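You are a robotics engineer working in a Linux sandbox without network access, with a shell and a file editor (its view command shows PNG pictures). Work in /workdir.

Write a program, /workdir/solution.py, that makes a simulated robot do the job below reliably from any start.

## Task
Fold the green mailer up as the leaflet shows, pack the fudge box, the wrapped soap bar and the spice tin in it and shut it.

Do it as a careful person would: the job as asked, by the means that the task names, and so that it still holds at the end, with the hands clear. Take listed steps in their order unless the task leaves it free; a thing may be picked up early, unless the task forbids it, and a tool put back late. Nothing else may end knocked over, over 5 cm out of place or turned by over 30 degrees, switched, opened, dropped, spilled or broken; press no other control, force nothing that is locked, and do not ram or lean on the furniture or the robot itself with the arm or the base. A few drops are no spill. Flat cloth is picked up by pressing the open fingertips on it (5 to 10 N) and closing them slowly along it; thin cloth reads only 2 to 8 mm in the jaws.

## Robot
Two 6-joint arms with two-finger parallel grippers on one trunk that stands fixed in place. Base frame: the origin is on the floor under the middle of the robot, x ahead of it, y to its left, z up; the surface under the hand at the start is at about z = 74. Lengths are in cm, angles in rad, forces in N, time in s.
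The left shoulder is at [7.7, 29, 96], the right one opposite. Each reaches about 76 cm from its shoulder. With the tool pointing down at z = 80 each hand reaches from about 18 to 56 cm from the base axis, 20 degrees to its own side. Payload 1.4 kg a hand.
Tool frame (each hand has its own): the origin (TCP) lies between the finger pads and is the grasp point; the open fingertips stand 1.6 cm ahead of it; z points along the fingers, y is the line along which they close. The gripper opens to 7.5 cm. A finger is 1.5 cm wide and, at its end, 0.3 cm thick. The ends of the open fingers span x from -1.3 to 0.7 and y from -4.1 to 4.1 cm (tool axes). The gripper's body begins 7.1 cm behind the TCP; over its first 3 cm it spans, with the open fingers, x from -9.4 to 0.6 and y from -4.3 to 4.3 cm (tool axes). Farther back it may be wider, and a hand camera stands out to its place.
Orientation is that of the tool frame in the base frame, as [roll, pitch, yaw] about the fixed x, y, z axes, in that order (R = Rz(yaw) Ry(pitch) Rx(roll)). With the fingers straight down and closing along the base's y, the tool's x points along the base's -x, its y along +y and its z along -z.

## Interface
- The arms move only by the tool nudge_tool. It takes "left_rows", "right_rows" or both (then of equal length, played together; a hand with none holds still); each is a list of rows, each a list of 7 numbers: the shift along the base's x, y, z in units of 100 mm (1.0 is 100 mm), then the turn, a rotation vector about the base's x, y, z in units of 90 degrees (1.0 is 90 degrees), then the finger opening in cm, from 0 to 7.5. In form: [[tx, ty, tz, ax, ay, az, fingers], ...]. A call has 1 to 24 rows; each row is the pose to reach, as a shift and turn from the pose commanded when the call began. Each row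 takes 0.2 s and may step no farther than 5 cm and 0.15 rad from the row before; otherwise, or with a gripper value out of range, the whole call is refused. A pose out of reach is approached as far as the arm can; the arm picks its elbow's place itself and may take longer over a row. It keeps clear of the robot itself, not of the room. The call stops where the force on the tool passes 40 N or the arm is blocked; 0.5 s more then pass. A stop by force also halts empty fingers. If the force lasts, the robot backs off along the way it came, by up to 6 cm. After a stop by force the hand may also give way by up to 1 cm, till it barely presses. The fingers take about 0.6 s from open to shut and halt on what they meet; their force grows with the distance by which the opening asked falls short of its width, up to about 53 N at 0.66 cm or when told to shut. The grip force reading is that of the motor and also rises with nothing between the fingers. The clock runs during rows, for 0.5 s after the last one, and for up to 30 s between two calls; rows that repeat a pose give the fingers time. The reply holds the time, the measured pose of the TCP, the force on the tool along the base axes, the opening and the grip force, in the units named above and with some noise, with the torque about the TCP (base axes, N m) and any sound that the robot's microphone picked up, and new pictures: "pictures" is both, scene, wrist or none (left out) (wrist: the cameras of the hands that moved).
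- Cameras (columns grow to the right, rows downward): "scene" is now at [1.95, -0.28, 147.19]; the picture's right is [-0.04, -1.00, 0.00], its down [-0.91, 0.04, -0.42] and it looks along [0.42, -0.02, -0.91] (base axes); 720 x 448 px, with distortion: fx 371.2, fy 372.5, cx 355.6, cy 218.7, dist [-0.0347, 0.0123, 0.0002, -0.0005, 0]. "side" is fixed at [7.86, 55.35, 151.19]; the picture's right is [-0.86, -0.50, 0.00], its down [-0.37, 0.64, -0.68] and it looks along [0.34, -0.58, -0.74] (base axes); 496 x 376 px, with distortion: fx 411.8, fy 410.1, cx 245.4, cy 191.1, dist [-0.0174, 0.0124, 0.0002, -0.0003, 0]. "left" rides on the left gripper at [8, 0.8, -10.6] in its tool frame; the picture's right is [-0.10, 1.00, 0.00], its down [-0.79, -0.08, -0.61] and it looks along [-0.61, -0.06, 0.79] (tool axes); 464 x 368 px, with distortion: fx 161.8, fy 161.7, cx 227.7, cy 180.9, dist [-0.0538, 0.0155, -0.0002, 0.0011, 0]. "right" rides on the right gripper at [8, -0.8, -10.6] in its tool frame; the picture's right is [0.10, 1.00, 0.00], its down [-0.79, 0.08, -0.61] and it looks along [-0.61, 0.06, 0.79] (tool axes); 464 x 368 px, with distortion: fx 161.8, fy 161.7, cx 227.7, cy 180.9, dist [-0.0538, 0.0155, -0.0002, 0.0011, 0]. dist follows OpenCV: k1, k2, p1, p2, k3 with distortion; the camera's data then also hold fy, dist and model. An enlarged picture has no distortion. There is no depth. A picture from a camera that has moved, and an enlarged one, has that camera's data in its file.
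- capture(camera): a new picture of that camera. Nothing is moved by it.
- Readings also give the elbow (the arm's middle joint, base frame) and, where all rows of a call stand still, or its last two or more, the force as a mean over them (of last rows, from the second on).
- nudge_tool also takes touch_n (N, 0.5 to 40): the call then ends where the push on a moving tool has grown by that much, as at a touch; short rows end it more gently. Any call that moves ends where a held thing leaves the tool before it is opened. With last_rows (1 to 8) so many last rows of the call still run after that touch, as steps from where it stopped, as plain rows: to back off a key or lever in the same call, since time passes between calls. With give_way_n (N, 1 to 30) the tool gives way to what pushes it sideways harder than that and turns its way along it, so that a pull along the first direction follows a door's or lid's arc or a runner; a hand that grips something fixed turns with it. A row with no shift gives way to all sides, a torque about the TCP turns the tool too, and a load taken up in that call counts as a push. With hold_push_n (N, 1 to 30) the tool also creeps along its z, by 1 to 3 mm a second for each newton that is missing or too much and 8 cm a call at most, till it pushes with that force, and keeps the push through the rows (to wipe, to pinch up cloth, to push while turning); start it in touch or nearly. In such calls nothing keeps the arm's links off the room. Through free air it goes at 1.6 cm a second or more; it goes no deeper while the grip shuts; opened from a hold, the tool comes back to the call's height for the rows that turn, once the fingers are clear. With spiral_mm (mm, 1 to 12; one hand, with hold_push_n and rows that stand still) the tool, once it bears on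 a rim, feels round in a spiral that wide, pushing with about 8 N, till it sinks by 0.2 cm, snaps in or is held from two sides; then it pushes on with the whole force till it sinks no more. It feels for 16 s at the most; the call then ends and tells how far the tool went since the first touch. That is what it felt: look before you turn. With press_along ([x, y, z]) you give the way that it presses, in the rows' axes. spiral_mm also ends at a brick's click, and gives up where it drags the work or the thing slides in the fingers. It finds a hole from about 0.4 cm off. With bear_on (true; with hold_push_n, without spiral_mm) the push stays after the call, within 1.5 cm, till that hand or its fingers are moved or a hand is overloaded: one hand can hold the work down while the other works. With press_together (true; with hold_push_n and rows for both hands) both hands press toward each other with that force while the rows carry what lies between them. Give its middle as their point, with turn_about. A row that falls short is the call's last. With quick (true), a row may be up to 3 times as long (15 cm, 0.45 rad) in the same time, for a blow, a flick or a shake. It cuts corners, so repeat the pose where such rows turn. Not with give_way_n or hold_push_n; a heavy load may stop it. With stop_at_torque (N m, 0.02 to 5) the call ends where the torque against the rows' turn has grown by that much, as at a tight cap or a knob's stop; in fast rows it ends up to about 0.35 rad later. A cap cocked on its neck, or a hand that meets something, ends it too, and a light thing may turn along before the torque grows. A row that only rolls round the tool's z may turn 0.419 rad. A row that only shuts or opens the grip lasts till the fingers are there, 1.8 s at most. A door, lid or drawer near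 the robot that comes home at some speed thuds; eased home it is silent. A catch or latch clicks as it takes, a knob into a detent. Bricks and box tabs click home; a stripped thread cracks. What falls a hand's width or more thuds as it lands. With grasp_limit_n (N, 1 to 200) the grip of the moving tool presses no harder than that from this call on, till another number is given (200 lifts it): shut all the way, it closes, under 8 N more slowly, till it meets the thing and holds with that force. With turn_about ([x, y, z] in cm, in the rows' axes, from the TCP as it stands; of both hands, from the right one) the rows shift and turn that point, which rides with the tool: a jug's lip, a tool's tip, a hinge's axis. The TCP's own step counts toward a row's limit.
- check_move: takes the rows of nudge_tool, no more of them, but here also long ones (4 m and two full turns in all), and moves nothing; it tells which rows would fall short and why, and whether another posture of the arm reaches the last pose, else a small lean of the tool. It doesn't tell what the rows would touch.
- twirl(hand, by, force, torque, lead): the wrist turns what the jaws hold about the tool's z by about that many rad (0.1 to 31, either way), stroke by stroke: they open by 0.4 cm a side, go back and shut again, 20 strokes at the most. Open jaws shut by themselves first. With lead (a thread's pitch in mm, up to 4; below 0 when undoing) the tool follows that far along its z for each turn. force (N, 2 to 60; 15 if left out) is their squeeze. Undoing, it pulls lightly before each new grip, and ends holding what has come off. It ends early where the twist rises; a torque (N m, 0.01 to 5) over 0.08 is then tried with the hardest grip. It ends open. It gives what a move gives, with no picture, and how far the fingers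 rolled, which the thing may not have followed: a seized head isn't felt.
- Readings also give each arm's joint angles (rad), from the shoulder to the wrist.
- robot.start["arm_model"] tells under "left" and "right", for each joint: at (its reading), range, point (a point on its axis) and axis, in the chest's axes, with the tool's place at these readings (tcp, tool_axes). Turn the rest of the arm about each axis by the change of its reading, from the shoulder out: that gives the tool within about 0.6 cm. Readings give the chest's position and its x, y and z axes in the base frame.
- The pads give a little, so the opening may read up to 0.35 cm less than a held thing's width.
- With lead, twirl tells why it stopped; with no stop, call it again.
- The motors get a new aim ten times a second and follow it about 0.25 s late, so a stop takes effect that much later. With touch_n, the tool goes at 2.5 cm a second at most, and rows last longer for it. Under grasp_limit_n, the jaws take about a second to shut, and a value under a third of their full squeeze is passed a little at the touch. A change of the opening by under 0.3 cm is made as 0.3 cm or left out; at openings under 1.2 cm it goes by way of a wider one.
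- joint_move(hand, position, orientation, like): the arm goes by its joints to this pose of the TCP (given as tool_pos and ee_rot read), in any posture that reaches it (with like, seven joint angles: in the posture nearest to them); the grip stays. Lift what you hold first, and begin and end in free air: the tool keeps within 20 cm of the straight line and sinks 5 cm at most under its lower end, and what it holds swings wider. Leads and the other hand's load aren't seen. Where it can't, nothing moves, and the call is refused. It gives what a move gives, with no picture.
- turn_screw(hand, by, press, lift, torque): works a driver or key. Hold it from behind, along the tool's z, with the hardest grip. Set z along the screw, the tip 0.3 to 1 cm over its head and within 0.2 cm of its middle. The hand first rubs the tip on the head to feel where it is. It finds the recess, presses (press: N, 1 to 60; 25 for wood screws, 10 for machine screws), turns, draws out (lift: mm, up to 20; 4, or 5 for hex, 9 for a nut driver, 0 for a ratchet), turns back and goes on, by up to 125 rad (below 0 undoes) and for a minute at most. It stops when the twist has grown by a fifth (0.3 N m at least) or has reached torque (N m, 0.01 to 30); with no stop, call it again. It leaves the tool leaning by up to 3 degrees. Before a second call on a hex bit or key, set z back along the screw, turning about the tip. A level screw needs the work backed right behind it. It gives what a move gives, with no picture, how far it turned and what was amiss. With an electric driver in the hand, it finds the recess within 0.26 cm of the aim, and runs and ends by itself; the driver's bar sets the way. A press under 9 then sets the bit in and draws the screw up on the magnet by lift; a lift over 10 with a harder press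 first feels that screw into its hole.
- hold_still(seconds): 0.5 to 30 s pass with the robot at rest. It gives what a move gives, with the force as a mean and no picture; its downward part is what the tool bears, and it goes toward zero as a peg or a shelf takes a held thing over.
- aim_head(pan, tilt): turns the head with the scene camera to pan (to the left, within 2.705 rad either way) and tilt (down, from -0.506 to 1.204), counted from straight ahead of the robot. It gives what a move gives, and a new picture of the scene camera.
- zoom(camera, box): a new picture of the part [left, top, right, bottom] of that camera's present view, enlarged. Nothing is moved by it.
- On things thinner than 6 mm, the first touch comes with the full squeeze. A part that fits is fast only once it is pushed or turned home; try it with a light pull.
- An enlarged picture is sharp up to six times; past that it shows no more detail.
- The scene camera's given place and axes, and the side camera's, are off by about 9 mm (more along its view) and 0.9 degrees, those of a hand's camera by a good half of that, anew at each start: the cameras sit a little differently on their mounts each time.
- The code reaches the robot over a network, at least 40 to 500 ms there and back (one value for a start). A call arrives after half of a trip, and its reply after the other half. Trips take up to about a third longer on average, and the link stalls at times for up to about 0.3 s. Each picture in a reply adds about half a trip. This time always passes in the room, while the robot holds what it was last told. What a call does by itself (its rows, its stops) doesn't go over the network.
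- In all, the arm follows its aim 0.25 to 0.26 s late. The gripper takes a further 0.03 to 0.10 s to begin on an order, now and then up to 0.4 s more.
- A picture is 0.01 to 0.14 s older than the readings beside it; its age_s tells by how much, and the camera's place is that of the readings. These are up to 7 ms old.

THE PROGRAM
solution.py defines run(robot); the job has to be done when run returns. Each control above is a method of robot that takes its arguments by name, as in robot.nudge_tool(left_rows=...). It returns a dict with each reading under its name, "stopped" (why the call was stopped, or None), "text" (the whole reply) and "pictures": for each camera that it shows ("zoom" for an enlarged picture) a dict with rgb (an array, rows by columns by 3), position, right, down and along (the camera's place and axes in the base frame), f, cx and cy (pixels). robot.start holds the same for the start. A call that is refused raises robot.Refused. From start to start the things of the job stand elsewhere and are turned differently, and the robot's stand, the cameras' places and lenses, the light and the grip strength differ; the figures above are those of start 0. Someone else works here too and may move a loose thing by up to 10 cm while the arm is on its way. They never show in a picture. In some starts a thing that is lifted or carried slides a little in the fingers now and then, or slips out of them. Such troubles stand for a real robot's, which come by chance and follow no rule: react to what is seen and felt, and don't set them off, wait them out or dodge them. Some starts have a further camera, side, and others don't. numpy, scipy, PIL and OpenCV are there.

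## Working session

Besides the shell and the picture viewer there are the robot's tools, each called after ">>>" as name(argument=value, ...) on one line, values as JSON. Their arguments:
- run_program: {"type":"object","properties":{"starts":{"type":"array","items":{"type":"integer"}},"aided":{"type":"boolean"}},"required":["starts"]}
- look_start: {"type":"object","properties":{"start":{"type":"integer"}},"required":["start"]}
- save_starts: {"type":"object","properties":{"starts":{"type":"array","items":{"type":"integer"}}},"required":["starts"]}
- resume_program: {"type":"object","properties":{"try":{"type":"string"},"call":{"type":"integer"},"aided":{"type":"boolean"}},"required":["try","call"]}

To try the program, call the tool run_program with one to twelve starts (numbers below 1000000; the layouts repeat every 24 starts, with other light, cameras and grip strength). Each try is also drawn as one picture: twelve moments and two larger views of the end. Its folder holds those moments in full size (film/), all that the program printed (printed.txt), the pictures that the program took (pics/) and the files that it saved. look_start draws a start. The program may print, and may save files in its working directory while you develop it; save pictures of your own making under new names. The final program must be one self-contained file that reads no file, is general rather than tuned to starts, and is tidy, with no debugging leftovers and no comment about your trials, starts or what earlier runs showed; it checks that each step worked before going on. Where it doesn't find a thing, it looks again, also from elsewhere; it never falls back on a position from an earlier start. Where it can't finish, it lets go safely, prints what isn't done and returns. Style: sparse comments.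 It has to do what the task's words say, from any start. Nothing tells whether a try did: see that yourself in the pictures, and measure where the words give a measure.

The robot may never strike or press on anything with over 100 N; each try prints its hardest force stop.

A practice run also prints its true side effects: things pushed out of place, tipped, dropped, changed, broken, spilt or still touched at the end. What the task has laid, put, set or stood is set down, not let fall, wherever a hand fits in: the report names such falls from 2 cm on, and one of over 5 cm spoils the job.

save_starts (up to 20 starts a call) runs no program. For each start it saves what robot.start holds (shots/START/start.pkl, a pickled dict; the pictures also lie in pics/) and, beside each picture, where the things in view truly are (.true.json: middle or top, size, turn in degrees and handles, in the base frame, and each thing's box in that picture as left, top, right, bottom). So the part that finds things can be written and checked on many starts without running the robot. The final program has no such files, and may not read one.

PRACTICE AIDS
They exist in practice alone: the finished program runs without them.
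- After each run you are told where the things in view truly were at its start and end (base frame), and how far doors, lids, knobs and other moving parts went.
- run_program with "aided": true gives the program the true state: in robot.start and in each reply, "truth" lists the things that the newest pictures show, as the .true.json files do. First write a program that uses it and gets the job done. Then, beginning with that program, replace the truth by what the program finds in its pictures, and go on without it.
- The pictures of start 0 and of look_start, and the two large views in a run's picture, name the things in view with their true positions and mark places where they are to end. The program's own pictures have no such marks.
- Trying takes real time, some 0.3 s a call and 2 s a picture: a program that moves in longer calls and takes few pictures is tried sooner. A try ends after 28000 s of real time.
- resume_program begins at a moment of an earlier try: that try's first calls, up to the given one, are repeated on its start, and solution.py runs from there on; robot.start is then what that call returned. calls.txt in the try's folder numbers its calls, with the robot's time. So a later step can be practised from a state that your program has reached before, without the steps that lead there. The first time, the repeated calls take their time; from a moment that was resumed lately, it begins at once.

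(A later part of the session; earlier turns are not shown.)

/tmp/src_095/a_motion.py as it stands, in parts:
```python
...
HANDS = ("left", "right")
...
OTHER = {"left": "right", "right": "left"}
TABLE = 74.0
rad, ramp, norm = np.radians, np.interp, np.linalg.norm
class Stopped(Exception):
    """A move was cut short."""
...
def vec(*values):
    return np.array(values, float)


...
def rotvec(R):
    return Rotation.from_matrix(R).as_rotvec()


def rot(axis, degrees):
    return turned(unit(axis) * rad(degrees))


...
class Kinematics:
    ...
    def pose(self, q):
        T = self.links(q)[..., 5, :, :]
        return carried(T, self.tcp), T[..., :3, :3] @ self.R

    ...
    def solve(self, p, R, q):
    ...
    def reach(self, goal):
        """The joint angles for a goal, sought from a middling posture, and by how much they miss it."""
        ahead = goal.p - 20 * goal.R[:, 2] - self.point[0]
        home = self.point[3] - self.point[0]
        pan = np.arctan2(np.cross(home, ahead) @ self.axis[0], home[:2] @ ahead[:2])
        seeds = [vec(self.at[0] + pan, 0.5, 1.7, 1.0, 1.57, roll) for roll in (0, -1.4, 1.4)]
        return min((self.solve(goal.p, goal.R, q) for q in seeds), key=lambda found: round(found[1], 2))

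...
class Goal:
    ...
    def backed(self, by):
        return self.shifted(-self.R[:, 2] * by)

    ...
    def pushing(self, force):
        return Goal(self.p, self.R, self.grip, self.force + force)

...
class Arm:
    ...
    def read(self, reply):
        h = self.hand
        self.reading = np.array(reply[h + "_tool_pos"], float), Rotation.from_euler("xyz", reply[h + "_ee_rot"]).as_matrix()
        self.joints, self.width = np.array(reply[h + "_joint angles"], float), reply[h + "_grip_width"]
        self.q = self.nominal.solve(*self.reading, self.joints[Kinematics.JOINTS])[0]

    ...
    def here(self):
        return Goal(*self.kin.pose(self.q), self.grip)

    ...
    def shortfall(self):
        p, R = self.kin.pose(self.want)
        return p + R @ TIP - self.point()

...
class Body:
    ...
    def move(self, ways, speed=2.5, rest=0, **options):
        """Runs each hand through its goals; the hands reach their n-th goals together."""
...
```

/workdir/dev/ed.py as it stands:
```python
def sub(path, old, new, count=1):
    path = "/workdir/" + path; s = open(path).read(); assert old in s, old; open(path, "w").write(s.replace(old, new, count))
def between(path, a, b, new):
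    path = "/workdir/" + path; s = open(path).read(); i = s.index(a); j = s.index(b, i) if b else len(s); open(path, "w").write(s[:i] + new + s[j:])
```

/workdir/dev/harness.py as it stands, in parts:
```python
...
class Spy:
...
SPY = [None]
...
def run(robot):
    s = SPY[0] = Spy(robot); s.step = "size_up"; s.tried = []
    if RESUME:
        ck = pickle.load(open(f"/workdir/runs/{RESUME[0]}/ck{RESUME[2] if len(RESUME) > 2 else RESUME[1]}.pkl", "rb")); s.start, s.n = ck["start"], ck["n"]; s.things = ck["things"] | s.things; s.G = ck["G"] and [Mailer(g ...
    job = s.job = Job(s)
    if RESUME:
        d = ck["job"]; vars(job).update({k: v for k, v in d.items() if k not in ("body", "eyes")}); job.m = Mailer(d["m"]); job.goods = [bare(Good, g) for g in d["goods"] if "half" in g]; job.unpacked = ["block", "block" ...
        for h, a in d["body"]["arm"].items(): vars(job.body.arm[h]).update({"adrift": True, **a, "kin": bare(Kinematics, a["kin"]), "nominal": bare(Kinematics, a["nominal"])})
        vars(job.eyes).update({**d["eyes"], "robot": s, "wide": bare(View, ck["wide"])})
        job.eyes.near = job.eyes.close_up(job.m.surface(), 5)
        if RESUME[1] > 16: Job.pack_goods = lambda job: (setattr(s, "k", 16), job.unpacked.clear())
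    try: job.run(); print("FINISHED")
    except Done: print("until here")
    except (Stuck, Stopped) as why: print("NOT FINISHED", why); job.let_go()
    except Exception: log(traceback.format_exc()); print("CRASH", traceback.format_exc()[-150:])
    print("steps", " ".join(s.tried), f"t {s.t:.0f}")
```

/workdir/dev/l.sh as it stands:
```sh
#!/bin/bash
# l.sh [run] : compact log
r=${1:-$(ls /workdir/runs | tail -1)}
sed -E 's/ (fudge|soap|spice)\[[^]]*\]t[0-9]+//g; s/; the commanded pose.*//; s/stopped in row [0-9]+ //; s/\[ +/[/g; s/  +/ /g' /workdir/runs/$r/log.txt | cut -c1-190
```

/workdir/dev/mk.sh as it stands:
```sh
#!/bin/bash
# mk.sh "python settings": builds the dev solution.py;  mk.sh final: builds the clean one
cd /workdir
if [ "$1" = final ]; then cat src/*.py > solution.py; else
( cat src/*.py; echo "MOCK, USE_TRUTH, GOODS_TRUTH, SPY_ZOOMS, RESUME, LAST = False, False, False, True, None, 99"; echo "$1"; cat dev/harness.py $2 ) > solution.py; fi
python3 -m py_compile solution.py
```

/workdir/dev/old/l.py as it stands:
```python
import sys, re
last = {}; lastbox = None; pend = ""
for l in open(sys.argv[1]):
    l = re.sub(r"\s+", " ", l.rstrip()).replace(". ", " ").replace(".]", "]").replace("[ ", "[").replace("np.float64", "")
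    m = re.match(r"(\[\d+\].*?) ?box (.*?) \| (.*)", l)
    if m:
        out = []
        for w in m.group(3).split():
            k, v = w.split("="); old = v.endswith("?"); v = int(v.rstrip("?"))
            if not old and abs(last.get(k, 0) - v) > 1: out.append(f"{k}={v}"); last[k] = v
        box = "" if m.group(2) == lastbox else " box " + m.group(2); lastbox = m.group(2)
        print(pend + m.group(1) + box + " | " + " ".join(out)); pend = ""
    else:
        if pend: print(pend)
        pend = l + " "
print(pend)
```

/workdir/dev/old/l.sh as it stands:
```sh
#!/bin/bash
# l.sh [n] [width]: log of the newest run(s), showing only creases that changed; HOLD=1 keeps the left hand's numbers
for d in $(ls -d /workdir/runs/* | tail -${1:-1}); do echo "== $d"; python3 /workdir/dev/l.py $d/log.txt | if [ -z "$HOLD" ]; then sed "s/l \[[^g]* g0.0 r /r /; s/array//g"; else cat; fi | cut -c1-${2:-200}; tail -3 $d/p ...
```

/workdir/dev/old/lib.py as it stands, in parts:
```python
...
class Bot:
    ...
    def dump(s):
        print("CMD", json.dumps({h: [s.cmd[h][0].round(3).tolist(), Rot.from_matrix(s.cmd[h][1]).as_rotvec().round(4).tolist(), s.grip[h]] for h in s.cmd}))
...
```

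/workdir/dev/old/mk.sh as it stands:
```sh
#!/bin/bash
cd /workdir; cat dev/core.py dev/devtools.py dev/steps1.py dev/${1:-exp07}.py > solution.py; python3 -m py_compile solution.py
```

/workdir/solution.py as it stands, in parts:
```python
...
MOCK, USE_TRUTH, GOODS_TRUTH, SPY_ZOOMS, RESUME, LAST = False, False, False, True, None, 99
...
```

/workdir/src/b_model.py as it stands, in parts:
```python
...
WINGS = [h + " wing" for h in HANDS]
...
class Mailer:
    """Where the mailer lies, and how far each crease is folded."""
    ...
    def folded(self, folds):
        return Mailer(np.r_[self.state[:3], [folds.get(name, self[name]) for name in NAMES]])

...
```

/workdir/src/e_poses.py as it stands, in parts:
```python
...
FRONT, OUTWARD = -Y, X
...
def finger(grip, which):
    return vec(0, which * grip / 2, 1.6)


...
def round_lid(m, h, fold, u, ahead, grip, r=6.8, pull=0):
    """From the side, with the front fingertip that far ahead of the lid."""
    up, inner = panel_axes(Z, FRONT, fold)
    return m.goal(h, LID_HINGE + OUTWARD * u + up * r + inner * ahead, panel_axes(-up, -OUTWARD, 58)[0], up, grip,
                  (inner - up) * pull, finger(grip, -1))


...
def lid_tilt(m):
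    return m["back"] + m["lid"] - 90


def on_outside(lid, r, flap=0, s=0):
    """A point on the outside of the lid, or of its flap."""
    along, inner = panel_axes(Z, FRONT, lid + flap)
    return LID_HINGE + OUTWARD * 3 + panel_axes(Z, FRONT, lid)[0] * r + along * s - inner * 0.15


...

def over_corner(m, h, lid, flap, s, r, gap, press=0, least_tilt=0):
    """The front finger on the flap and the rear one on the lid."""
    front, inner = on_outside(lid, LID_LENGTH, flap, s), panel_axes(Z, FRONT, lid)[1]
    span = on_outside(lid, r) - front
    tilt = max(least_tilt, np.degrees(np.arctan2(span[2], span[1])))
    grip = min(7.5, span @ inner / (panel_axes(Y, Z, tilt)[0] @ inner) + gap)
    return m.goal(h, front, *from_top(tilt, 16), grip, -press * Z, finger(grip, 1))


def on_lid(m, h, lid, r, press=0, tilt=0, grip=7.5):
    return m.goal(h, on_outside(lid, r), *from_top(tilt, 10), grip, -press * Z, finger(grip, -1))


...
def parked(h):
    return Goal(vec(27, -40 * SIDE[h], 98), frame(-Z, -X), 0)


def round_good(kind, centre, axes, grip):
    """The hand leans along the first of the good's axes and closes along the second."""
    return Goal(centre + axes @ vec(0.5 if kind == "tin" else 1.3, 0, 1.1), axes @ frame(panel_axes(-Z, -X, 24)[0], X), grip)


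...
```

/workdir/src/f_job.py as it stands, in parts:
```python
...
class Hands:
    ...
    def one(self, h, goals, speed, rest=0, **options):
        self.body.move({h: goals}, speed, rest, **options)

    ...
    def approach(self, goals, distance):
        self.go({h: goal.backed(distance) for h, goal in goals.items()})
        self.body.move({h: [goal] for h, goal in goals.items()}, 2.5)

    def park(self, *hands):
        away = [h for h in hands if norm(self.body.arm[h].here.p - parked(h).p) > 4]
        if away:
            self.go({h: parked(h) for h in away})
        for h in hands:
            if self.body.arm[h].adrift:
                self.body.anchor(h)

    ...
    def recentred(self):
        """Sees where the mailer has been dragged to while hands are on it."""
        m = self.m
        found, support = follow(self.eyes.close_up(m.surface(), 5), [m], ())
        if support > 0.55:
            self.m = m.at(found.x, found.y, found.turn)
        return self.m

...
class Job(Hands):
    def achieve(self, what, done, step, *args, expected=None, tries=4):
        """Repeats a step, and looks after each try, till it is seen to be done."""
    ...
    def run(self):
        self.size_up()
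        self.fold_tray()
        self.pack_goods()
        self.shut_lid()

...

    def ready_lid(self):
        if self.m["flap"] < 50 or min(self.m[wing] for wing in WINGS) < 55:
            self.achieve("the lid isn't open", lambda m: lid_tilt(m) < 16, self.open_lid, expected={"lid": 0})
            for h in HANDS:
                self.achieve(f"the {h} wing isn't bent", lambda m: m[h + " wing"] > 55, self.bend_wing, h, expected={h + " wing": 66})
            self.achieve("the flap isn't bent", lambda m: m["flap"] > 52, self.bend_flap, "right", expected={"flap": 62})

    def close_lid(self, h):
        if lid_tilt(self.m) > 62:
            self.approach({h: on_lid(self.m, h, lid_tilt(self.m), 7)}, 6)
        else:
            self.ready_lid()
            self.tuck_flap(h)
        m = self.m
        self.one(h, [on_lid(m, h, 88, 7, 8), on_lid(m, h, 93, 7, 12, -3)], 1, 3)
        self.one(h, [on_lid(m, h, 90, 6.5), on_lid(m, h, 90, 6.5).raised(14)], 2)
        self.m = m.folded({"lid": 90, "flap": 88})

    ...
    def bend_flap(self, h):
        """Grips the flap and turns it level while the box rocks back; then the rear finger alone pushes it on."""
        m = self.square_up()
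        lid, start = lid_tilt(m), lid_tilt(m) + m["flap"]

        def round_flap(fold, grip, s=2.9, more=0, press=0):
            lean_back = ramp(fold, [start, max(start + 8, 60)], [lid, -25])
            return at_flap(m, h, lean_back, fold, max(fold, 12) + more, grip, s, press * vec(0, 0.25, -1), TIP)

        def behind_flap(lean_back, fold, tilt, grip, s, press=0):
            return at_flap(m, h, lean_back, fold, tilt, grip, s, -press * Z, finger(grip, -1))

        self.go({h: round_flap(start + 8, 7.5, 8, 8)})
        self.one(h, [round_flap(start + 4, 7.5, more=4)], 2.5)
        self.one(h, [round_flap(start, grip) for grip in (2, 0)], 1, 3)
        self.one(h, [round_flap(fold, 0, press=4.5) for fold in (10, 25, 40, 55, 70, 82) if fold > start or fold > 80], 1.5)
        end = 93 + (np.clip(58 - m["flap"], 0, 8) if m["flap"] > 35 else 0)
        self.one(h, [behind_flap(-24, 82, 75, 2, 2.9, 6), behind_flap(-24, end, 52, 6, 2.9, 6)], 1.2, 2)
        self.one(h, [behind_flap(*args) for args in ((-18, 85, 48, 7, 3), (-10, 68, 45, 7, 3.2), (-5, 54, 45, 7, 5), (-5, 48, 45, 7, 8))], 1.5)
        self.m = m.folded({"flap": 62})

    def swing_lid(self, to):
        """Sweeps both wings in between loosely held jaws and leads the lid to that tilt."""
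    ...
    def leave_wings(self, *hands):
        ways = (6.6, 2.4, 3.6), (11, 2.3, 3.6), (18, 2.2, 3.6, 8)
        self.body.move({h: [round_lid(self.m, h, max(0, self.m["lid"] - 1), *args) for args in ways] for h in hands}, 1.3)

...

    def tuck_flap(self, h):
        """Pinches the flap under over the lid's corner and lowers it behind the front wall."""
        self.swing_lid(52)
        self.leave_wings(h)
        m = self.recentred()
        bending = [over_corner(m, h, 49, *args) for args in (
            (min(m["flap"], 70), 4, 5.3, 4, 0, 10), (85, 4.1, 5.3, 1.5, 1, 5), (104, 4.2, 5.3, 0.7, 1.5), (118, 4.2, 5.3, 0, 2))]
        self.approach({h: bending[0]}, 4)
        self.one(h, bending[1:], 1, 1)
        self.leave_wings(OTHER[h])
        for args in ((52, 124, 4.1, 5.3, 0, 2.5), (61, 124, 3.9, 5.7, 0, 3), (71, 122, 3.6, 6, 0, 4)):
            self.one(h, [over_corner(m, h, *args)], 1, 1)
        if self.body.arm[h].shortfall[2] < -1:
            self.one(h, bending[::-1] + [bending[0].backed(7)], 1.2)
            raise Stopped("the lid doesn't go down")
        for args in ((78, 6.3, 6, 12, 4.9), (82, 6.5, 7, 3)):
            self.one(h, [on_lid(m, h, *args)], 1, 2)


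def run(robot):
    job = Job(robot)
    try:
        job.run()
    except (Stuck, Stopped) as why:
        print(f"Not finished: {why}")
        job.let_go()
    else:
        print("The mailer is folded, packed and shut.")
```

```bash
cd /workdir && for r in 28 1 14 6; do echo "-- $r"; dev/l.sh 103_start$r | sed -n '/== 20/,$p' | grep -v ">>" | grep -E "flap=|LOOK|lid=|SIDE" | sed -E 's/ hinge\[.*//; s/left right front=88 back=88 //; s/l\[[^]]*\] d\[[^]]*\] g[0-9.]+ r/r/; s/r\[[^]]*\] //; s/ ERR.*//' | cut -c1-100 | awk '{printf "%s;", $0} END {print ""}'; done
```

```text
-- 28
 [524] d[0.1 0.3 -0.3] g0.2 | box(40.6,3.8,-0) lid=3 flap=8; [525] d[0.2 -0.1 -0.1] g0.2 | base=16 flap=97; [526] d[0.1 0.4 0.7] g6.0 | base=9 lid=-2 flap=127; [527] d[-0. -0. 0.3] g7.0 | base=0 lid=2 flap=64;LOOK[529] (40.8,3.8,-1) s0.84 flap=64 LW=68 RW=69; [535] d[-0.6 -0.1 0.8] g2.1 | box(40.4,3.9,-1) back=91 lid=51;LOOK[537] (40.4,3.8,-1) s0.66 lid=54 flap=60 LW=88 RW=90; [541] d[-0.1 0.7 -0.3] g5.3 | box(40.6,3.8,-0) lid=55 flap=100; [543] d[-0.1 0.4 -0.1] g4.9 | flap=111; [545] d[-0. 0.3 0.3] g4.7 | lid=67 flap=114; [546] d[-0. 0.2 0.4] g4.7 | lid=76; [547] d[-0.1 -0.3 0.4] g5.0 | lid=79 flap=98; [548] d[-0.1 -0.6 0.7] g7.5 | lid=86 flap=93; [549] d[-0.2 -0.8 0.3] g7.5 | lid=91 flap=88;LOOK[554] (40.6,3.8,-1) s0.80 lid=95 flap=83 LW=65 RW=72;SIDE lid 92/91 flap 79/88;
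-- 1
 [477] d[0.2 0.3 0. ] g0.2 | box(40.0,-0.2,-0) lid=5 flap=5; [478] d[0.3 -0.1 -0.4] g0.2 | base=11 lid=1 flap=93; [479] d[0.2 0. -0.1] g6.0 | base=6 lid=-2 flap=113; [480] d[-0.2 -0. 0.1] g7.0 | base=0 lid=2 flap=56;LOOK[482] (40.1,-0.2,-1) s0.83 lid=4 flap=56 LW=68 RW=67; [488] d[-0.5 0.1 0.7] g2.1 | box(39.4,-0.1,-1) lid=51;LOOK[490] (39.5,-0.3,-1) s0.78 lid=54 flap=56 LW=88 RW=89; [494] d[-0.5 1.1 -0.3] g5.6 | box(39.6,-0.2,-0) lid=55 flap=95; [496] d[-0.4 1.1 -0.2] g5.2 | lid=59 flap=101; [497] d[-0.4 0.8 0.4] g4.9 | lid=69 flap=105; [498] d[-0.4 0.5 0.3] g4.6 | lid=76 flap=108; [499] d[-0.4 -0.2 0.4] g5.0 | lid=82 flap=95; [501] d[-0.2 -1.4 -0. ] g7.5 | lid=92 flap=88;LOOK[504] (37.9,-0.3,-4) s0.78 lid=95 flap=83 LW=67 RW=70;SIDE lid 92/92 flap 79/88;
-- 14
 [437] d[0.2 0.5 -0. ] g0.2 | box(41.0,0.2,3) lid=6 flap=4; [438] d[0.3 -0. -0.4] g0.2 | base=12 lid=1 flap=94; [439] d[0.2 0.1 0.1] g6.0 | base=7 lid=-2 flap=119; [440] d[-0. -0.1 0. ] g7.0 | base=0 lid=2 flap=61;LOOK[442] (41.2,0.2,2) s0.80 flap=60 LW=70 RW=69; [448] d[-0.6 0. 0.6] g2.1 | box(40.7,0.2,2) lid=53; [449] d[-0.1 -0.2 0.1] g3.6 | lid=50 RW=88;LOOK[450] (40.8,0.2,2) s0.78 lid=54 flap=59 LW=89 RW=88; [454] d[-0.1 0.5 -0.1] g5.5 | lid=54 flap=106; [456] d[-0. 0.5 -0.1] g5.0 | lid=57 flap=114; [458] d[-0. 0.3 0.3] g4.7 | lid=66 flap=119; [460] d[-0. -0.1 0.3] g4.6 | lid=75 flap=122; [461] d[-0.2 -0.7 -0.1] g4.8 | flap=116; [462] d[-0.2 -0.6 0.6] g7.5 | lid=85 flap=94; [463] d[-0.3 -1.2 0.1] g7.5 | lid=91 flap=88;LOOK[468] (40.6,0.1,1) s0.76 lid=95 flap=83 LW=70 RW=67;SIDE lid 92/91 flap 79/88;
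-- 6
 [424] d[0.2 0.3 0.1] g0.2 | box(42.1,-0.6,-3) lid=5 flap=5; [425] d[0.2 0. -0.4] g0.2 | base=10 lid=1 flap=92; [426] d[0.3 -0.2 -0.7] g6.1 | base=6 lid=-3 flap=101; [427] d[-0.1 -0.1 0.2] g7.0 | base=0 back=91 lid=1 flap=50;LOOK[429] (42.2,-0.6,-3) s0.70 lid=11 flap=16 LW=63 RW=61; [432] d[0.3 -0.8 -1.1] g0.2 | flap=28; [433] d[0.3 -0. 0.2] g0.2 | box(41.8,-0.5,-2) base=19 lid=-3 flap=104; [434] d[0.1 0.8 1.5] g6.0 | base=13 flap=138; [435] d[-0.1 -0.1 0.2] g7.0 | base=0 lid=1 flap=70;LOOK[437] (41.9,-0.5,-2) s0.80 flap=70 LW=69 RW=67; [443] d[-0.5 0.1 0.5] g2.1 | box(41.3,-0.4,-2) lid=52 RW=141; [444] d[-0. -0.2 0.1] g3.6 | lid=49 RW=88;LOOK[445] (41.3,-0.5,-2) s0.78 lid=53 flap=64 LW=88 RW=87; [449] d[-0.2 0.8 -0.4] g5.5 | lid=54 flap=98; [451] d[-0.2 0.6 -0.2] g5.2 | lid=57 flap=110; [452] d[-0.1 0.3 0.3] g4.7 | lid=66 flap=118; [454] d[-0.1 -0. 0.1] g4.5 | lid=72; [455] d[-0.2 -0.4 0.2] g4.9 | lid=77 flap=107; [456] d[-0.2 -0.9 0.5] g7.5 | box(41.6,-0.4,-1) lid=83 flap=96; [457] d[-0.3 -1.1 0.1] g7.5 | box(41.2,-0.5,-3) lid=91 flap=88;LOOK[462] (41.2,-0.5,-3) s0.77 lid=95 flap=83 LW=67 RW=70;SIDE lid 92/91 flap 79/88;
```

```bash
cd /workdir
cat > /tmp/e3.py <<'EOF'
exec(open('/workdir/dev/ed.py').read())
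F='src/f_job.py'
between(F, "    def tuck_flap(self, h):", "\ndef run(robot):", '''    def tuck_flap(self, h):
        """Pinches the flap under over the lid's corner and lowers it behind the front wall."""
        self.swing_lid(50)
        self.leave_wings(h)
        other, arm = OTHER[h], self.body.arm[h]
        hold = round_lid(self.m, other, 50, 6.1, 1.95, 2.1)
        m = self.recentred()
        bending = [over_corner(m, h, 47, *args) for args in (
            (min(m["flap"], 70), 4.3, 5, 4, 0, 0, 10), (85, 4.3, 5, 1.5, 1, 0.5, 5), (104, 4.3, 4.5, 0.7, 1.5, 1.2), (118, 4.3, 4.3, 0, 2.5, 1.5))]
        self.approach({h: bending[0]}, 4)
        self.body.move({h: bending[1:], other: [hold.pushing(m.R @ FRONT * pull) for pull in (1.5, 2.2, 2.5)]}, 1, 1)
        m = self.recentred()
        self.one(h, [over_corner(m, h, 49, 122, 4.3, 4.3, 0, 3, 1)], 1, 1)
        self.leave_wings(other)
        m = self.recentred()
        for args in ((52, 124, 4.2, 4.4, 0, 3, 0.7), (61, 124, 3.9, 5.2, 0, 3.5, 0.5), (71, 122, 3.6, 6, 0, 4)):
            self.one(h, [over_corner(m, h, *args)], 1, 1)
        if arm.shortfall[2] < -1:
            self.one(h, bending[::-1] + [bending[0].backed(7)], 1.2)
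            raise Stopped("the lid doesn't go down")
        for args in ((78, 6.3, 6, 12, 4.9), (82, 6.5, 7, 3)):
            self.one(h, [on_lid(m, h, *args)], 1, 2)
        self.m = m

''')
P='src/e_poses.py'
sub(P, "def over_corner(m, h, lid, flap, s, r, gap, press=0, least_tilt=0):", "def over_corner(m, h, lid, flap, s, r, gap, press=0, push=0, least_tilt=0):")
sub(P, "grip, -press * Z, finger(grip, 1))", "grip, vec(0, push, -press), finger(grip, 1))")
sub(P, "LID_HINGE + OUTWARD * 3 + panel_axes", "LID_HINGE + OUTWARD * 1.5 + panel_axes")
EOF
python3 /tmp/e3.py; grep -n "rear\[" runs/103_start17/log.txt | sed -n '16,22p' | cut -c1-220; dev/mk.sh "MOCK=True" && python3 dev/mock.py 17 2>&1 | tail -6;  dev/mk.sh "RESUME=('103_start17', 21)"
```

```text
396: [462] r[ 3.6 -3.3  6.4] d[-0.6  0.5  0.8] g4.9 | flap=52 hinge[-4.3  6.8] rear[-0.9  6.8] front[-5.7  6. ]
397: [463] r[ 3.5 -4.2  6.5] d[-0.5 -0.3  0.6] g7.5 | box(43.5,-0.6,5) hinge[-4.1  6.8] rear[-0.5  6.8] front[-7.9  6.3] fudge[5.1 1.8 1.3]t0
398: [464] r[ 3.6 -4.2  6.6] d[-0.6 -0.9 -0.4] g7.5 | flap=42 hinge[-4.1  6.7] rear[-0.4  6.6] front[-7.9  6.6]
399: [465] r[ 3.4 -4.  19.8] d[-0.4 -0.6  0.6] g7.5 | lid=55 hinge[-2.3 12.4] rear[-0.3 19.8] front[-7.7 19.7]
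401: [468] r[16.1  0.  18.8] d[-0.1 -0.   0.2] g0.0 | hinge[-3.6 12.4] rear[ 0.  18.8] front[ 0.  18.8]
403: [470] | hinge[-3.6 12.4] rear[-19.8  22.4] front[-19.8  22.4]
415: [481] r[ 5.5 -6.1 10.3] d[-0.2 -0.1  0.2] g4.5 | hinge[ 4.  17.1] rear[-3.8 10.4] front[-8.3 10.1]
   19 bend_wing: arms gap -2.9
   20 bend_flap: right clutter/body -0.1
   21 close_lid: right route 0.6
   21 close_lid: right clutter/body 1.9
   21 close_lid: left clutter/body 1.9
   cpu 23
```

>>> resume_program(try="103_start17", call=445, aided=true)

```text
start 17: the program ran to its end; ended at 1027 s after 1 calls; force stops 0; side effects: none; picture: runs/104_start17/film.png
truly, at the start (base frame, cm): green mailer middle [28.9, -4.9, 74.1], turned -82.0 degrees; fudge box middle [28.1, -41.3, 75.0], turned -92.0 degrees; green mailer inside top [29.2, -4.8, 74.3], turned -82.0 degrees; wrapped soap bar middle [37.6, -44.5, 75.0], turned -115.0 degrees; spice tin middle [32.3, 22.3, 75.0], turned -107.0 degrees; green mailer front wall middle [20.3, -6.1, 74.1], turned to 0.0 degrees (shut 90.0, open 0.0); green mailer left outer wall middle [27.0, 7.9, 74.1], turned to -0.0 degrees (shut 90.0, open 0.0); green mailer back wall middle [37.5, -3.6, 74.1], turned to -0.0 degrees (shut 90.0, open 0.0); green mailer left front ear middle [18.7, 5.8, 74.1], turned to -0.0 degrees (shut 90.0, open 0.0); green mailer left wall top middle [26.5, 11.3, 74.1], turned to 0.0 degrees (shut 90.0, open 0.0); green mailer left back ear middle [35.6, 8.2, 74.1], turned to 0.0 degrees (shut 90.0, open 0.0); green mailer right inner wall middle [31.6, -24.3, 74.1], turned to 0.0 degrees (shut 90.0, open 0.0); green mailer left inner wall middle [26.1, 14.5, 74.1], turned to 0.0 degrees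 (shut 90.0, open 0.0); green mailer right outer wall middle [30.7, -17.6, 74.1], turned to -0.0 degrees (shut 90.0, open 0.0); green mailer right front ear middle [22.1, -18.0, 74.1], turned to -0.0 degrees (shut 90.0, open 0.0); green mailer right back ear middle [39.0, -15.5, 74.1], turned to 0.0 degrees (shut 90.0, open 0.0)
truly, at the end (base frame, cm): green mailer middle [42.4, -0.1, 74.1], turned -91.0 degrees; fudge box middle [42.6, -5.2, 75.3], turned 2.0 degrees; green mailer inside top [42.8, -0.1, 74.3], turned -91.0 degrees; wrapped soap bar middle [42.2, 4.8, 75.3], turned 0.0 degrees; spice tin middle [42.3, -0.3, 75.3], turned -144.0 degrees; green mailer right lid wing middle [45.7, -9.7, 85.7], turned to 68.4 degrees (shut 90.0, open 0.0); green mailer right wall top middle [42.3, -9.7, 80.3], turned to 80.8 degrees (shut 90.0, open 0.0); green mailer left lid wing middle [45.9, 9.4, 85.7], turned to 68.0 degrees (shut 90.0, open 0.0); green mailer right front ear middle [39.2, -9.6, 77.1], turned to 89.5 degrees (shut 90.0, open 0.0); green mailer left wall top middle [42.5, 9.4, 80.3], turned to 79.9 degrees (shut 90.0, open 0.0); green mailer left front ear middle [39.4, 9.4, 77.1], turned to 89.5 degrees (shut 90.0, open 0.0); green mailer right outer wall middle [42.3, -10.0, 77.2], turned to 89.6 degrees (shut 90.0, open 0.0); green mailer right inner wall middle [42.3, -9.3, 77.4], turned to 98.5 degrees (shut 90.0, open 0.0); green mailer left outer wall middle [42.5, 9.7, 77.2], turned to 89.6 degrees (shut 90.0, open 0.0); green mailer left inner wall middle [42.5, 9.0, 77.4], turned to 99.3 degrees (shut 90.0, open 0.0); green mailer right back ear middle [45.5, -9.7, 77.1], turned to 89.5 degrees (shut 90.0, open 0.0)
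truly, parts that move: green mailer front wall turns from 90 (shut) to 0 (open) degrees: 0 at the start, 0 to 161 on the way, 89.5 at the end; green mailer left outer wall turns from 90 (shut) to 0 (open) degrees: -0 at the start, -6.8 to 92.2 on the way, 89.6 at the end; green mailer back wall turns from 90 (shut) to 0 (open) degrees: -0 at the start, -0 to 147.3 on the way, 89.2 at the end; green mailer left front ear turns from 90 (shut) to 0 (open) degrees: -0 at the start, -77.3 to 172 on the way, 89.5 at the end; green mailer left wall top turns from 90 (shut) to 0 (open) degrees: 0 at the start, -2.2 to 80.4 on the way, 79.9 at the end; green mailer left back ear turns from 90 (shut) to 0 (open) degrees: 0 at the start, -22.5 to 161 on the way, 89.5 at the end; green mailer right inner wall turns from 90 (shut) to 0 (open) degrees: 0 at the start, 0 to 134.7 on the way, 98.5 at the end; green mailer left inner wall turns from 90 (shut) to 0 (open) degrees: 0 at the start, 0 to 136 on the way, 99.3 at the end
FINISHED
steps  t 1027
```

```bash
cd /workdir && python3 - <<'EOF'
exec(open('/workdir/dev/ed.py').read())
sub('dev/harness.py', 'setattr(s, "k", 16)', 'setattr(s, "k", 20 if RESUME[1] > 20 else 16)')
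EOF
dev/mk.sh "RESUME=('103_start17', 21)"
cat > dev/t.sh <<'EOF'
#!/bin/bash
# t.sh [run]: compact log of the tuck
/workdir/dev/l.sh $1 | sed -n '/== 2[0-9]/,$p' | grep -v "left the tool" | sed -E 's/left right front=88 back=88 //; s/ [lr]\[[^]]*\] d\[/ d[/g; s/ hinge\[/ H[/; s/ rear\[/ R[/; s/ front\[/ F[/' | cut -c1-150
EOF
chmod +x dev/t.sh
```

```text
(no output)
```

>>> resume_program(try="103_start17", call=445, aided=true)

```text
start 17: the program ran to its end; ended at 1103 s after 33 calls; force stops 0; side effects: none; picture: runs/105_start17/film.png
truly, at the start (base frame, cm): green mailer middle [28.9, -4.9, 74.1], turned -82.0 degrees; fudge box middle [28.1, -41.3, 75.0], turned -92.0 degrees; green mailer inside top [29.2, -4.8, 74.3], turned -82.0 degrees; wrapped soap bar middle [37.6, -44.5, 75.0], turned -115.0 degrees; spice tin middle [32.3, 22.3, 75.0], turned -107.0 degrees; green mailer front wall middle [20.3, -6.1, 74.1], turned to 0.0 degrees (shut 90.0, open 0.0); green mailer left outer wall middle [27.0, 7.9, 74.1], turned to -0.0 degrees (shut 90.0, open 0.0); green mailer back wall middle [37.5, -3.6, 74.1], turned to -0.0 degrees (shut 90.0, open 0.0); green mailer left front ear middle [18.7, 5.8, 74.1], turned to -0.0 degrees (shut 90.0, open 0.0); green mailer left wall top middle [26.5, 11.3, 74.1], turned to 0.0 degrees (shut 90.0, open 0.0); green mailer left back ear middle [35.6, 8.2, 74.1], turned to 0.0 degrees (shut 90.0, open 0.0); green mailer right inner wall middle [31.6, -24.3, 74.1], turned to 0.0 degrees (shut 90.0, open 0.0); green mailer left inner wall middle [26.1, 14.5, 74.1], turned to 0.0 degrees (shut 90.0, open 0.0); green mailer right outer wall middle [30.7, -17.6, 74.1], turned to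 -0.0 degrees (shut 90.0, open 0.0); green mailer right front ear middle [22.1, -18.0, 74.1], turned to -0.0 degrees (shut 90.0, open 0.0); green mailer right back ear middle [39.0, -15.5, 74.1], turned to 0.0 degrees (shut 90.0, open 0.0)
truly, at the end (base frame, cm): green mailer middle [42.1, -0.1, 74.1], turned -90.0 degrees; fudge box middle [42.3, -5.4, 75.3], turned 3.0 degrees; green mailer inside top [42.5, -0.1, 74.3], turned -90.0 degrees; wrapped soap bar middle [41.8, 4.9, 75.3], turned 1.0 degrees; spice tin middle [41.9, -0.3, 75.3], turned -143.0 degrees; green mailer right wall top middle [42.1, -9.6, 80.3], turned to 80.3 degrees (shut 90.0, open 0.0); green mailer left wall top middle [42.0, 9.4, 80.3], turned to 79.4 degrees (shut 90.0, open 0.0); green mailer left front ear middle [38.8, 9.4, 77.1], turned to 89.5 degrees (shut 90.0, open 0.0); green mailer right outer wall middle [42.1, -10.0, 77.2], turned to 89.6 degrees (shut 90.0, open 0.0); green mailer right inner wall middle [42.1, -9.3, 77.4], turned to 99.0 degrees (shut 90.0, open 0.0); green mailer right lid wing middle [42.1, -8.9, 77.8], turned to 89.0 degrees (shut 90.0, open 0.0); green mailer left outer wall middle [42.0, 9.7, 77.2], turned to 89.6 degrees (shut 90.0, open 0.0); green mailer left inner wall middle [42.0, 9.0, 77.4], turned to 99.8 degrees (shut 90.0, open 0.0); green mailer left lid wing middle [42.1, 8.6, 77.8], turned to 89.0 degrees (shut 90.0, open 0.0); napkin middle [57.2, -63.3, 76.7], its own corners [[61.1, -63.1, 74.6], [65.0, -69.4, 76.5], [48.7, -76.2, 74.6], [49.4, -51.4, 78.4]], 36% lying open
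truly, parts that move: green mailer front wall turns from 90 (shut) to 0 (open) degrees: 0 at the start, 0 to 89.6 on the way, 89.2 at the end; green mailer left outer wall turns from 90 (shut) to 0 (open) degrees: -0 at the start, -0 to 89.6 on the way, 89.6 at the end; green mailer back wall turns from 90 (shut) to 0 (open) degrees: -0 at the start, -0 to 91.3 on the way, 91.2 at the end; green mailer left front ear turns from 90 (shut) to 0 (open) degrees: -0 at the start, -0 to 89.5 on the way, 89.5 at the end; green mailer left wall top turns from 90 (shut) to 0 (open) degrees: 0 at the start, 0 to 79.9 on the way, 79.4 at the end; green mailer left back ear turns from 90 (shut) to 0 (open) degrees: 0 at the start, 0 to 0 on the way, 0 at the end; green mailer right inner wall turns from 90 (shut) to 0 (open) degrees: 0 at the start, 0 to 99 on the way, 99 at the end; green mailer left inner wall turns from 90 (shut) to 0 (open) degrees: 0 at the start, 0 to 99.8 on the way, 99.8 at the end
FINISHED
steps 21 t 1102
```

```bash
cd /workdir && dev/t.sh | sed -n '7,34p'
```

```text
 [452] d[-0.6 -0. 0.8] g2.1 d[-0.5 0.1 0.6] g2.1 | box(41.9,-0.3,0) front=90 lid=48 RW=143 H[-3.4 13.4] R[-0.9 8.6] F[0.5 10.2]
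 [453] d[-0.1 -0.3 0.1] g3.6 | lid=45 RW=88 H[-3. 13.8] R[-1.6 9.7] F[0.8 12.4]
LOOK[454] (42.0,-0.4,1) s0.74 lid=50 flap=54 LW=88 RW=88 ERR LW:88/140
 [456] d[0.1 0.2 -0.2] g7.5 | H[-2.5 13.8] R[-0.1 18.3] F[-7.5 17. ]
 [457] d[-0.6 0.3 0.2] g7.5 | flap=59 H[-2.6 13.7] R[0.4 14.1] F[-7. 12.9]
 [458] d[-0.3 0.4 -0.7] g5.7 d[-0.5 -0. 0.7] g2.1 | box(42.2,-0.4,3) flap=104 H[-2.5 13.5] R[1.7 10.4] F[-4. 10.4]
LOOK[459] (42.3,-0.5,3) s0.76 lid=47 flap=85 LW=87 RW=89 ERR flap:85/103 LW:87/140
 [460] d[-0.2 0.8 -0.7] g5.8 | flap=110 H[-3. 13.2] R[1.5 9.9] F[-4.2 10.1]
 [461] d[-0.1 -0.3 -0. ] g3.6 | LW=88 RFE=90 H[-3. 13.2] R[1.5 9.9] F[-4.2 10. ]
LOOK[462] (42.3,-0.4,3) s0.74 lid=48 flap=91 LW=90 RW=89 ERR flap:91/110
 [463] d[-0.2 0.7 -0.5] g5.8 | lid=53 flap=113 H[-3.4 12.7] R[1.5 9.6] F[-4.2 9.5]
 [465] d[-0. 0. 0.2] g5.0 | lid=64 flap=126 H[-4.3 10.8] R[1.1 8.7] F[-3.8 7.6]
 [467] d[-0.1 0. 0.3] g4.6 | lid=73 H[-5.1 9.2] R[-0. 8.1] F[-4.1 6.1]
 [468] d[0.3 -0.7 -0. ] g5.0 | box(42.6,0.0,2) flap=116 H[-4.8 9.1] R[0.3 7.8] F[-4.6 6.6]
 [469] d[0.1 -0.7 0.6] g7.5 | box(42.1,-0.2,0) lid=85 flap=94 H[-5.7 7. ] R[-0.1 6.8] F[-7.6 6.2]
 [470] d[-0. -1.3 0.1] g7.5 | lid=91 flap=88 H[-5.7 5.8] R[-0.1 6.1] F[-7.6 6.1]
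 [471] d[-0.5 -0.2 0.4] g7.5 | H[-5.7 5.8] R[-0.7 20. ] F[-8.2 20. ]
LOOK[475] (42.1,-0.3,0) s0.80 lid=95 flap=83 LW=69 RW=69 ERR LW:69/89 RW:69/89
 [476] d[-0.2 -0. 0.3] g0.0 | H[-5.5 5.8] R[0. 18.7] F[0. 18.7]
SIDE lid 92/91 flap 79/88
PRINT FINISHED
PRINT steps 21 t 1102
```

```bash
cd /workdir && cat dev/ik1.py | head -30; cat dev/mock.py | head -60
```

```text
exec(open('/workdir/dev/tr.py').read())
import pickle
start = pickle.load(open("/workdir/shots/5/start.pkl", "rb")); arm = Arm("right", start); kin = arm.kin
np.set_printoptions(precision=2)
print(kin.low, kin.high)
box = {f"{h} {p}": 89.5 for h in HANDS for p in SIDE_PARTS} | {"front": 90, "back": 90, "left wing": 68, "right wing": 68}
for x in (39, 43):
  for lid in (0, -15):
    for side in (10, 30, 50):
        out = []
        for fold in (0, 45, 82, 100, 115, 130):
            m = Mailer([x, 0, 0]).folded(box | {"lid": lid, "flap": fold - lid})
            g = m.goal("right", on_outside(lid, LID_LENGTH, fold - lid, 2.6), *from_top(fold, side), 0)
            q, miss = kin.reach(g); c, r = kin.spheres(q, 0)
            pts = m.folded({"flap": 0}).surface(); pts = pts[panel_at(np.mgrid[-23:23:0.6, -12:29:0.6].reshape(2, -1).T)[panel_at(np.mgrid[-23:23:0.6, -12:29:0.6].reshape(2, -1).T) >= 0] != NAMES.index("flap")]
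            gap = (norm(c[:, None] - pts, axis=-1).min(1) - r).min(); front = (np.maximum(c[:, 0] - 14.5, c[:, 2] - 90) - r).min()
            out.append(f"{fold}:m{miss:.1f} g{gap:.1f} f{front:.0f} j{np.minimum(q - kin.low, kin.high - q).min():.2f}/{np.minimum(q - kin.low, kin.high - q).argmin()}")
        print(x, lid, side, *out)
"""Kinematic dry run: python3 dev/mock.py layouts... ; prints reach, keep-out and clearance troubles."""
import sys, glob, json, pickle, os, time
src = "".join(open(f).read() for f in sorted(glob.glob("/workdir/src/*.py")))
exec(src + "\nMOCK, USE_TRUTH, GOODS_TRUTH, SPY_ZOOMS, RESUME, LAST = True, True, True, False, None, 99\n" + open("/workdir/dev/harness.py").read())
os.chdir("/tmp")
class Mock:
    Refused = KeyError
    def __init__(s, n):
        s.start = pickle.load(open(f"/workdir/shots/{n}/start.pkl", "rb")); T = {}
        for f in sorted(glob.glob(f"/workdir/shots/{n}/pics/*.true.json")):
            d = json.load(open(f))
            for t in (d if isinstance(d, list) else d.get("things", d)): T.setdefault(t["name"], t)
        s.start["truth"] = list(T.values()); s.arm = {h: Arm(h, s.start) for h in HANDS}; s.t = 0; s.bad = {}
    def flag(s, what, value):
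        key = (s.spy.k if "k" in vars(s.spy) else 0, s.spy.step, what); s.bad[key] = max(s.bad.get(key, -99), value)
    def nudge_tool(s, left_rows=None, right_rows=None, **k):
        rows = {h: r for h, r in (("left", left_rows), ("right", right_rows)) if r}; base = {h: s.arm[h].sent for h in rows}; job = s.spy.job
        assert len({len(r) for r in rows.values()}) == 1
        free = job.m and sys._getframe(5).f_code.co_name == "go"
        room = Room(np.r_[job.things(), job.m.surface()] if free else job.clutter) if job.m else None
        for i in range(len(next(iter(rows.values())))):
            for h, r in rows.items():
                a, r = s.arm[h], r[i]; p, R = base[h][0] + vec(*r[:3]) * 10, turned(vec(*r[3:6]) * np.pi / 2) @ base[h][1]
                assert norm(p - a.sent[0]) < 5 and norm(rotvec(R @ a.sent[1].T)) < 0.15 and 0 <= r[6] <= 7.5
                a.sent = p, R; a.q, miss = a.kin.solve(p, R, a.q); a.width = r[6]
                if miss > 1.5: s.flag(h + " cmd miss", miss)
                cam = p + R @ vec(8, 0, -11.7)
                if cam[0] < 19 and cam[2] < 93: s.flag(h + " keepout", 19 - cam[0])
                if room:
                    c, rr = a.kin.spheres(a.q, a.width); keep = slice(None) if free else c[:, 2] > 79; gap = (room.clearance(c) - rr)[keep].min()
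                    if gap < 0.3: s.flag(h + (" route" if free else " clutter/body"), -gap)
            (c1, r1), (c2, r2) = (a.kin.spheres(a.q, a.width) for a in s.arm.values())
            gap = (norm(c1[:, None] - c2, axis=-1) - r1[:, None] - r2).min()
            if gap < 4.2: s.flag("arms gap", -gap)
            s.t += 0.2
        s.t += 0.9; out = dict(stopped=None, text="heard: click" if s.spy.step == "roll_side" else "", t=s.t)
        for h, a in s.arm.items():
            b = job.body.arm[h]; p, R = b.nominal.pose(b.want)
            w = a.width if a.width > 0.3 else 4.6 if s.spy.step == "pack" else 0.2
            out.update({h + "_tool_pos": p, h + "_ee_rot": Rotation.from_matrix(R).as_euler("xyz"), h + "_joint angles": np.insert(b.want, 2, 0), h + "_grip_width": w})
        return out
    def aim_head(s, **k): return dict(text="", pictures=s.start["pictures"])
    capture = aim_head
    def joint_move(s, **k): raise KeyError()
_path = Arm.path
def path(a, goal, speed):
    out = _path(a, goal, speed); p, R = a.kin.pose(out[-1, :6]); miss = norm(np.r_[p - goal.p, 20 * rotvec(R @ goal.R.T)])
    if miss > 0.3: R0.flag(a.hand + " IK miss", miss)
    return out
Arm.path = path
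Eyes.gauge_head = lambda e, blank: blank
Eyes.sight = lambda e, h, blank: []
Eyes.wrist = lambda e, h: None
_spy = Spy.__init__
def spy(s, robot): _spy(s, robot); robot.spy = s; s.keep = set(s.fresh)
Spy.__init__ = spy
def truth(s, m): s.fresh = set(s.keep); s.derive(); s.fresh = set(); return m.at(*s.pose)
Spy.truth = truth
log = lambda *a: None
if os.environ.get("V"): log = builtins.print
```

```bash
cd /workdir && cat > /tmp/e4.py <<'EOF'
exec(open('/workdir/dev/ed.py').read())
F='src/f_job.py'
between(F, "        self.leave_wings(other)\n", "        for args in ((78, 6.3", '''        self.leave_wings(other)
        lowering = ((52, 124, 4.2, 4.4, 0, 3, 0.7), (61, 124, 3.9, 5.2, 0, 3.5, 0.5), (71, 122, 3.6, 6, 0, 4))
        for args in lowering:
            self.one(h, [over_corner(m, h, *args)], 1, 1)
            m = self.recentred()
            lag = (over_corner(m, h, *args).p - arm.here.p) @ m.R
            if lag[1] > 1.35 or lag[2] < -1.2:
                self.one(h, bending[:0:-1] + [bending[0], bending[0].backed(7)], 1.2)
                raise Stopped("the flap doesn't go in")
''')
sub(F, "        lowering = ((52, 124, 4.2, 4.4, 0, 3, 0.7), (61, 124, 3.9, 5.2, 0, 3.5, 0.5), (71, 122, 3.6, 6, 0, 4))\n        for args in lowering:", "        for args in ((52, 124, 4.2, 4.4, 0, 3, 0.7), (61, 124, 3.9, 5.2, 0, 3.5, 0.5), (71, 122, 3.6, 6, 0, 4)):")
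sub(F, "bending[:0:-1] + [bending[0], bending[0].backed(7)]", "bending[::-1] + [bending[0].backed(7)]")
sub(F, "            self.one(h, [on_lid(m, h, *args)], 1, 2)\n        self.m = m\n", "            self.one(h, [on_lid(m, h, *args)], 1, 2)\n")
sub(F, '''end = 93 + (np.clip(58 - m["flap"], 0, 8) if m["flap"] > 35 else 0)''', '''end = ramp(m["flap"], [15, 45, 65], [100, 108, 104])''')
sub(F, "behind_flap(-24, end, 52, 6, 2.9, 6)]", "behind_flap(-24, 91, 57, 5.2, 2.9, 6), behind_flap(-24, end, 45, 7, 2.9, 6.5)]")
sub(F, "((-18, 85, 48, 7, 3), (-10, 68, 45, 7, 3.2), (-5, 54, 45, 7, 5), (-5, 48, 45, 7, 8))", "((-18, 90, 45, 7, 3), (-10, 72, 45, 7, 3.2), (-5, 56, 45, 7, 5), (-5, 50, 45, 7, 8))")
sub(F, 'self.m = m.folded({"flap": 62})', 'self.m = m.folded({"flap": 66})')
between(F, "    def ready_lid(self):", "    def close_lid", '''    def ready_lid(self):
        least = 55 if lid_tilt(self.m) < 16 else 62
        if self.m["flap"] < least or min(self.m[wing] for wing in WINGS) < 55:
            self.achieve("the lid isn't open", lambda m: lid_tilt(m) < 16, self.open_lid, expected={"lid": 0})
            for h in HANDS:
                self.achieve(f"the {h} wing isn't bent", lambda m: m[h + " wing"] > 55, self.bend_wing, h, expected={h + " wing": 66})
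            self.achieve("the flap isn't bent", lambda m: m["flap"] > least, self.bend_flap, "right", expected={"flap": 66})

''')
EOF
python3 /tmp/e4.py
cat > /tmp/probe.py <<'EOF'

def run(robot):
    s = SPY[0] = Spy(robot); s.step = "probe"; s.tried = []; job = s.job = Job(s); job.m = Mailer([45, 0, 0]); out = []
    job.body.move({h: [parked(h)] for h in HANDS}, 3.5); job.park(*HANDS)
    arm = job.body.arm["right"]; p0, R0 = arm.sent
    for x in (15, 18, 21, 24, 28):
        for y in (-18, -26, -34, -42, -50):
            for turn in range(0, 360, 30):
                g = round_good("block", vec(x, y, TABLE + 1), rot(Z, turn), 7.5); q, miss = arm.kin.reach(g)
                if miss > 0.3: out.append((x, y, turn, q, miss, None)); continue
                q1 = arm.kin.solve(g.p + 7 * Z, g.R, q)[0]
                poses = [arm.kin.pose(k) for k in np.linspace(arm.want, q1, 4)[1:]] + [(g.p, g.R)]
                rows = [[*map(float, (p - p0) / 10), *map(float, rotvec(R @ R0.T) / (np.pi / 2)), 7.5] for p, R in poses]
                try: text = robot.check_move(right_rows=rows)["text"]
                except robot.Refused as e: text = "REFUSED " + str(e)
                out.append((x, y, turn, q, miss, text))
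    pickle.dump(out, open("probe.pkl", "wb"))
EOF
dev/mk.sh "" /tmp/probe.py
```

```text
(no output)
```

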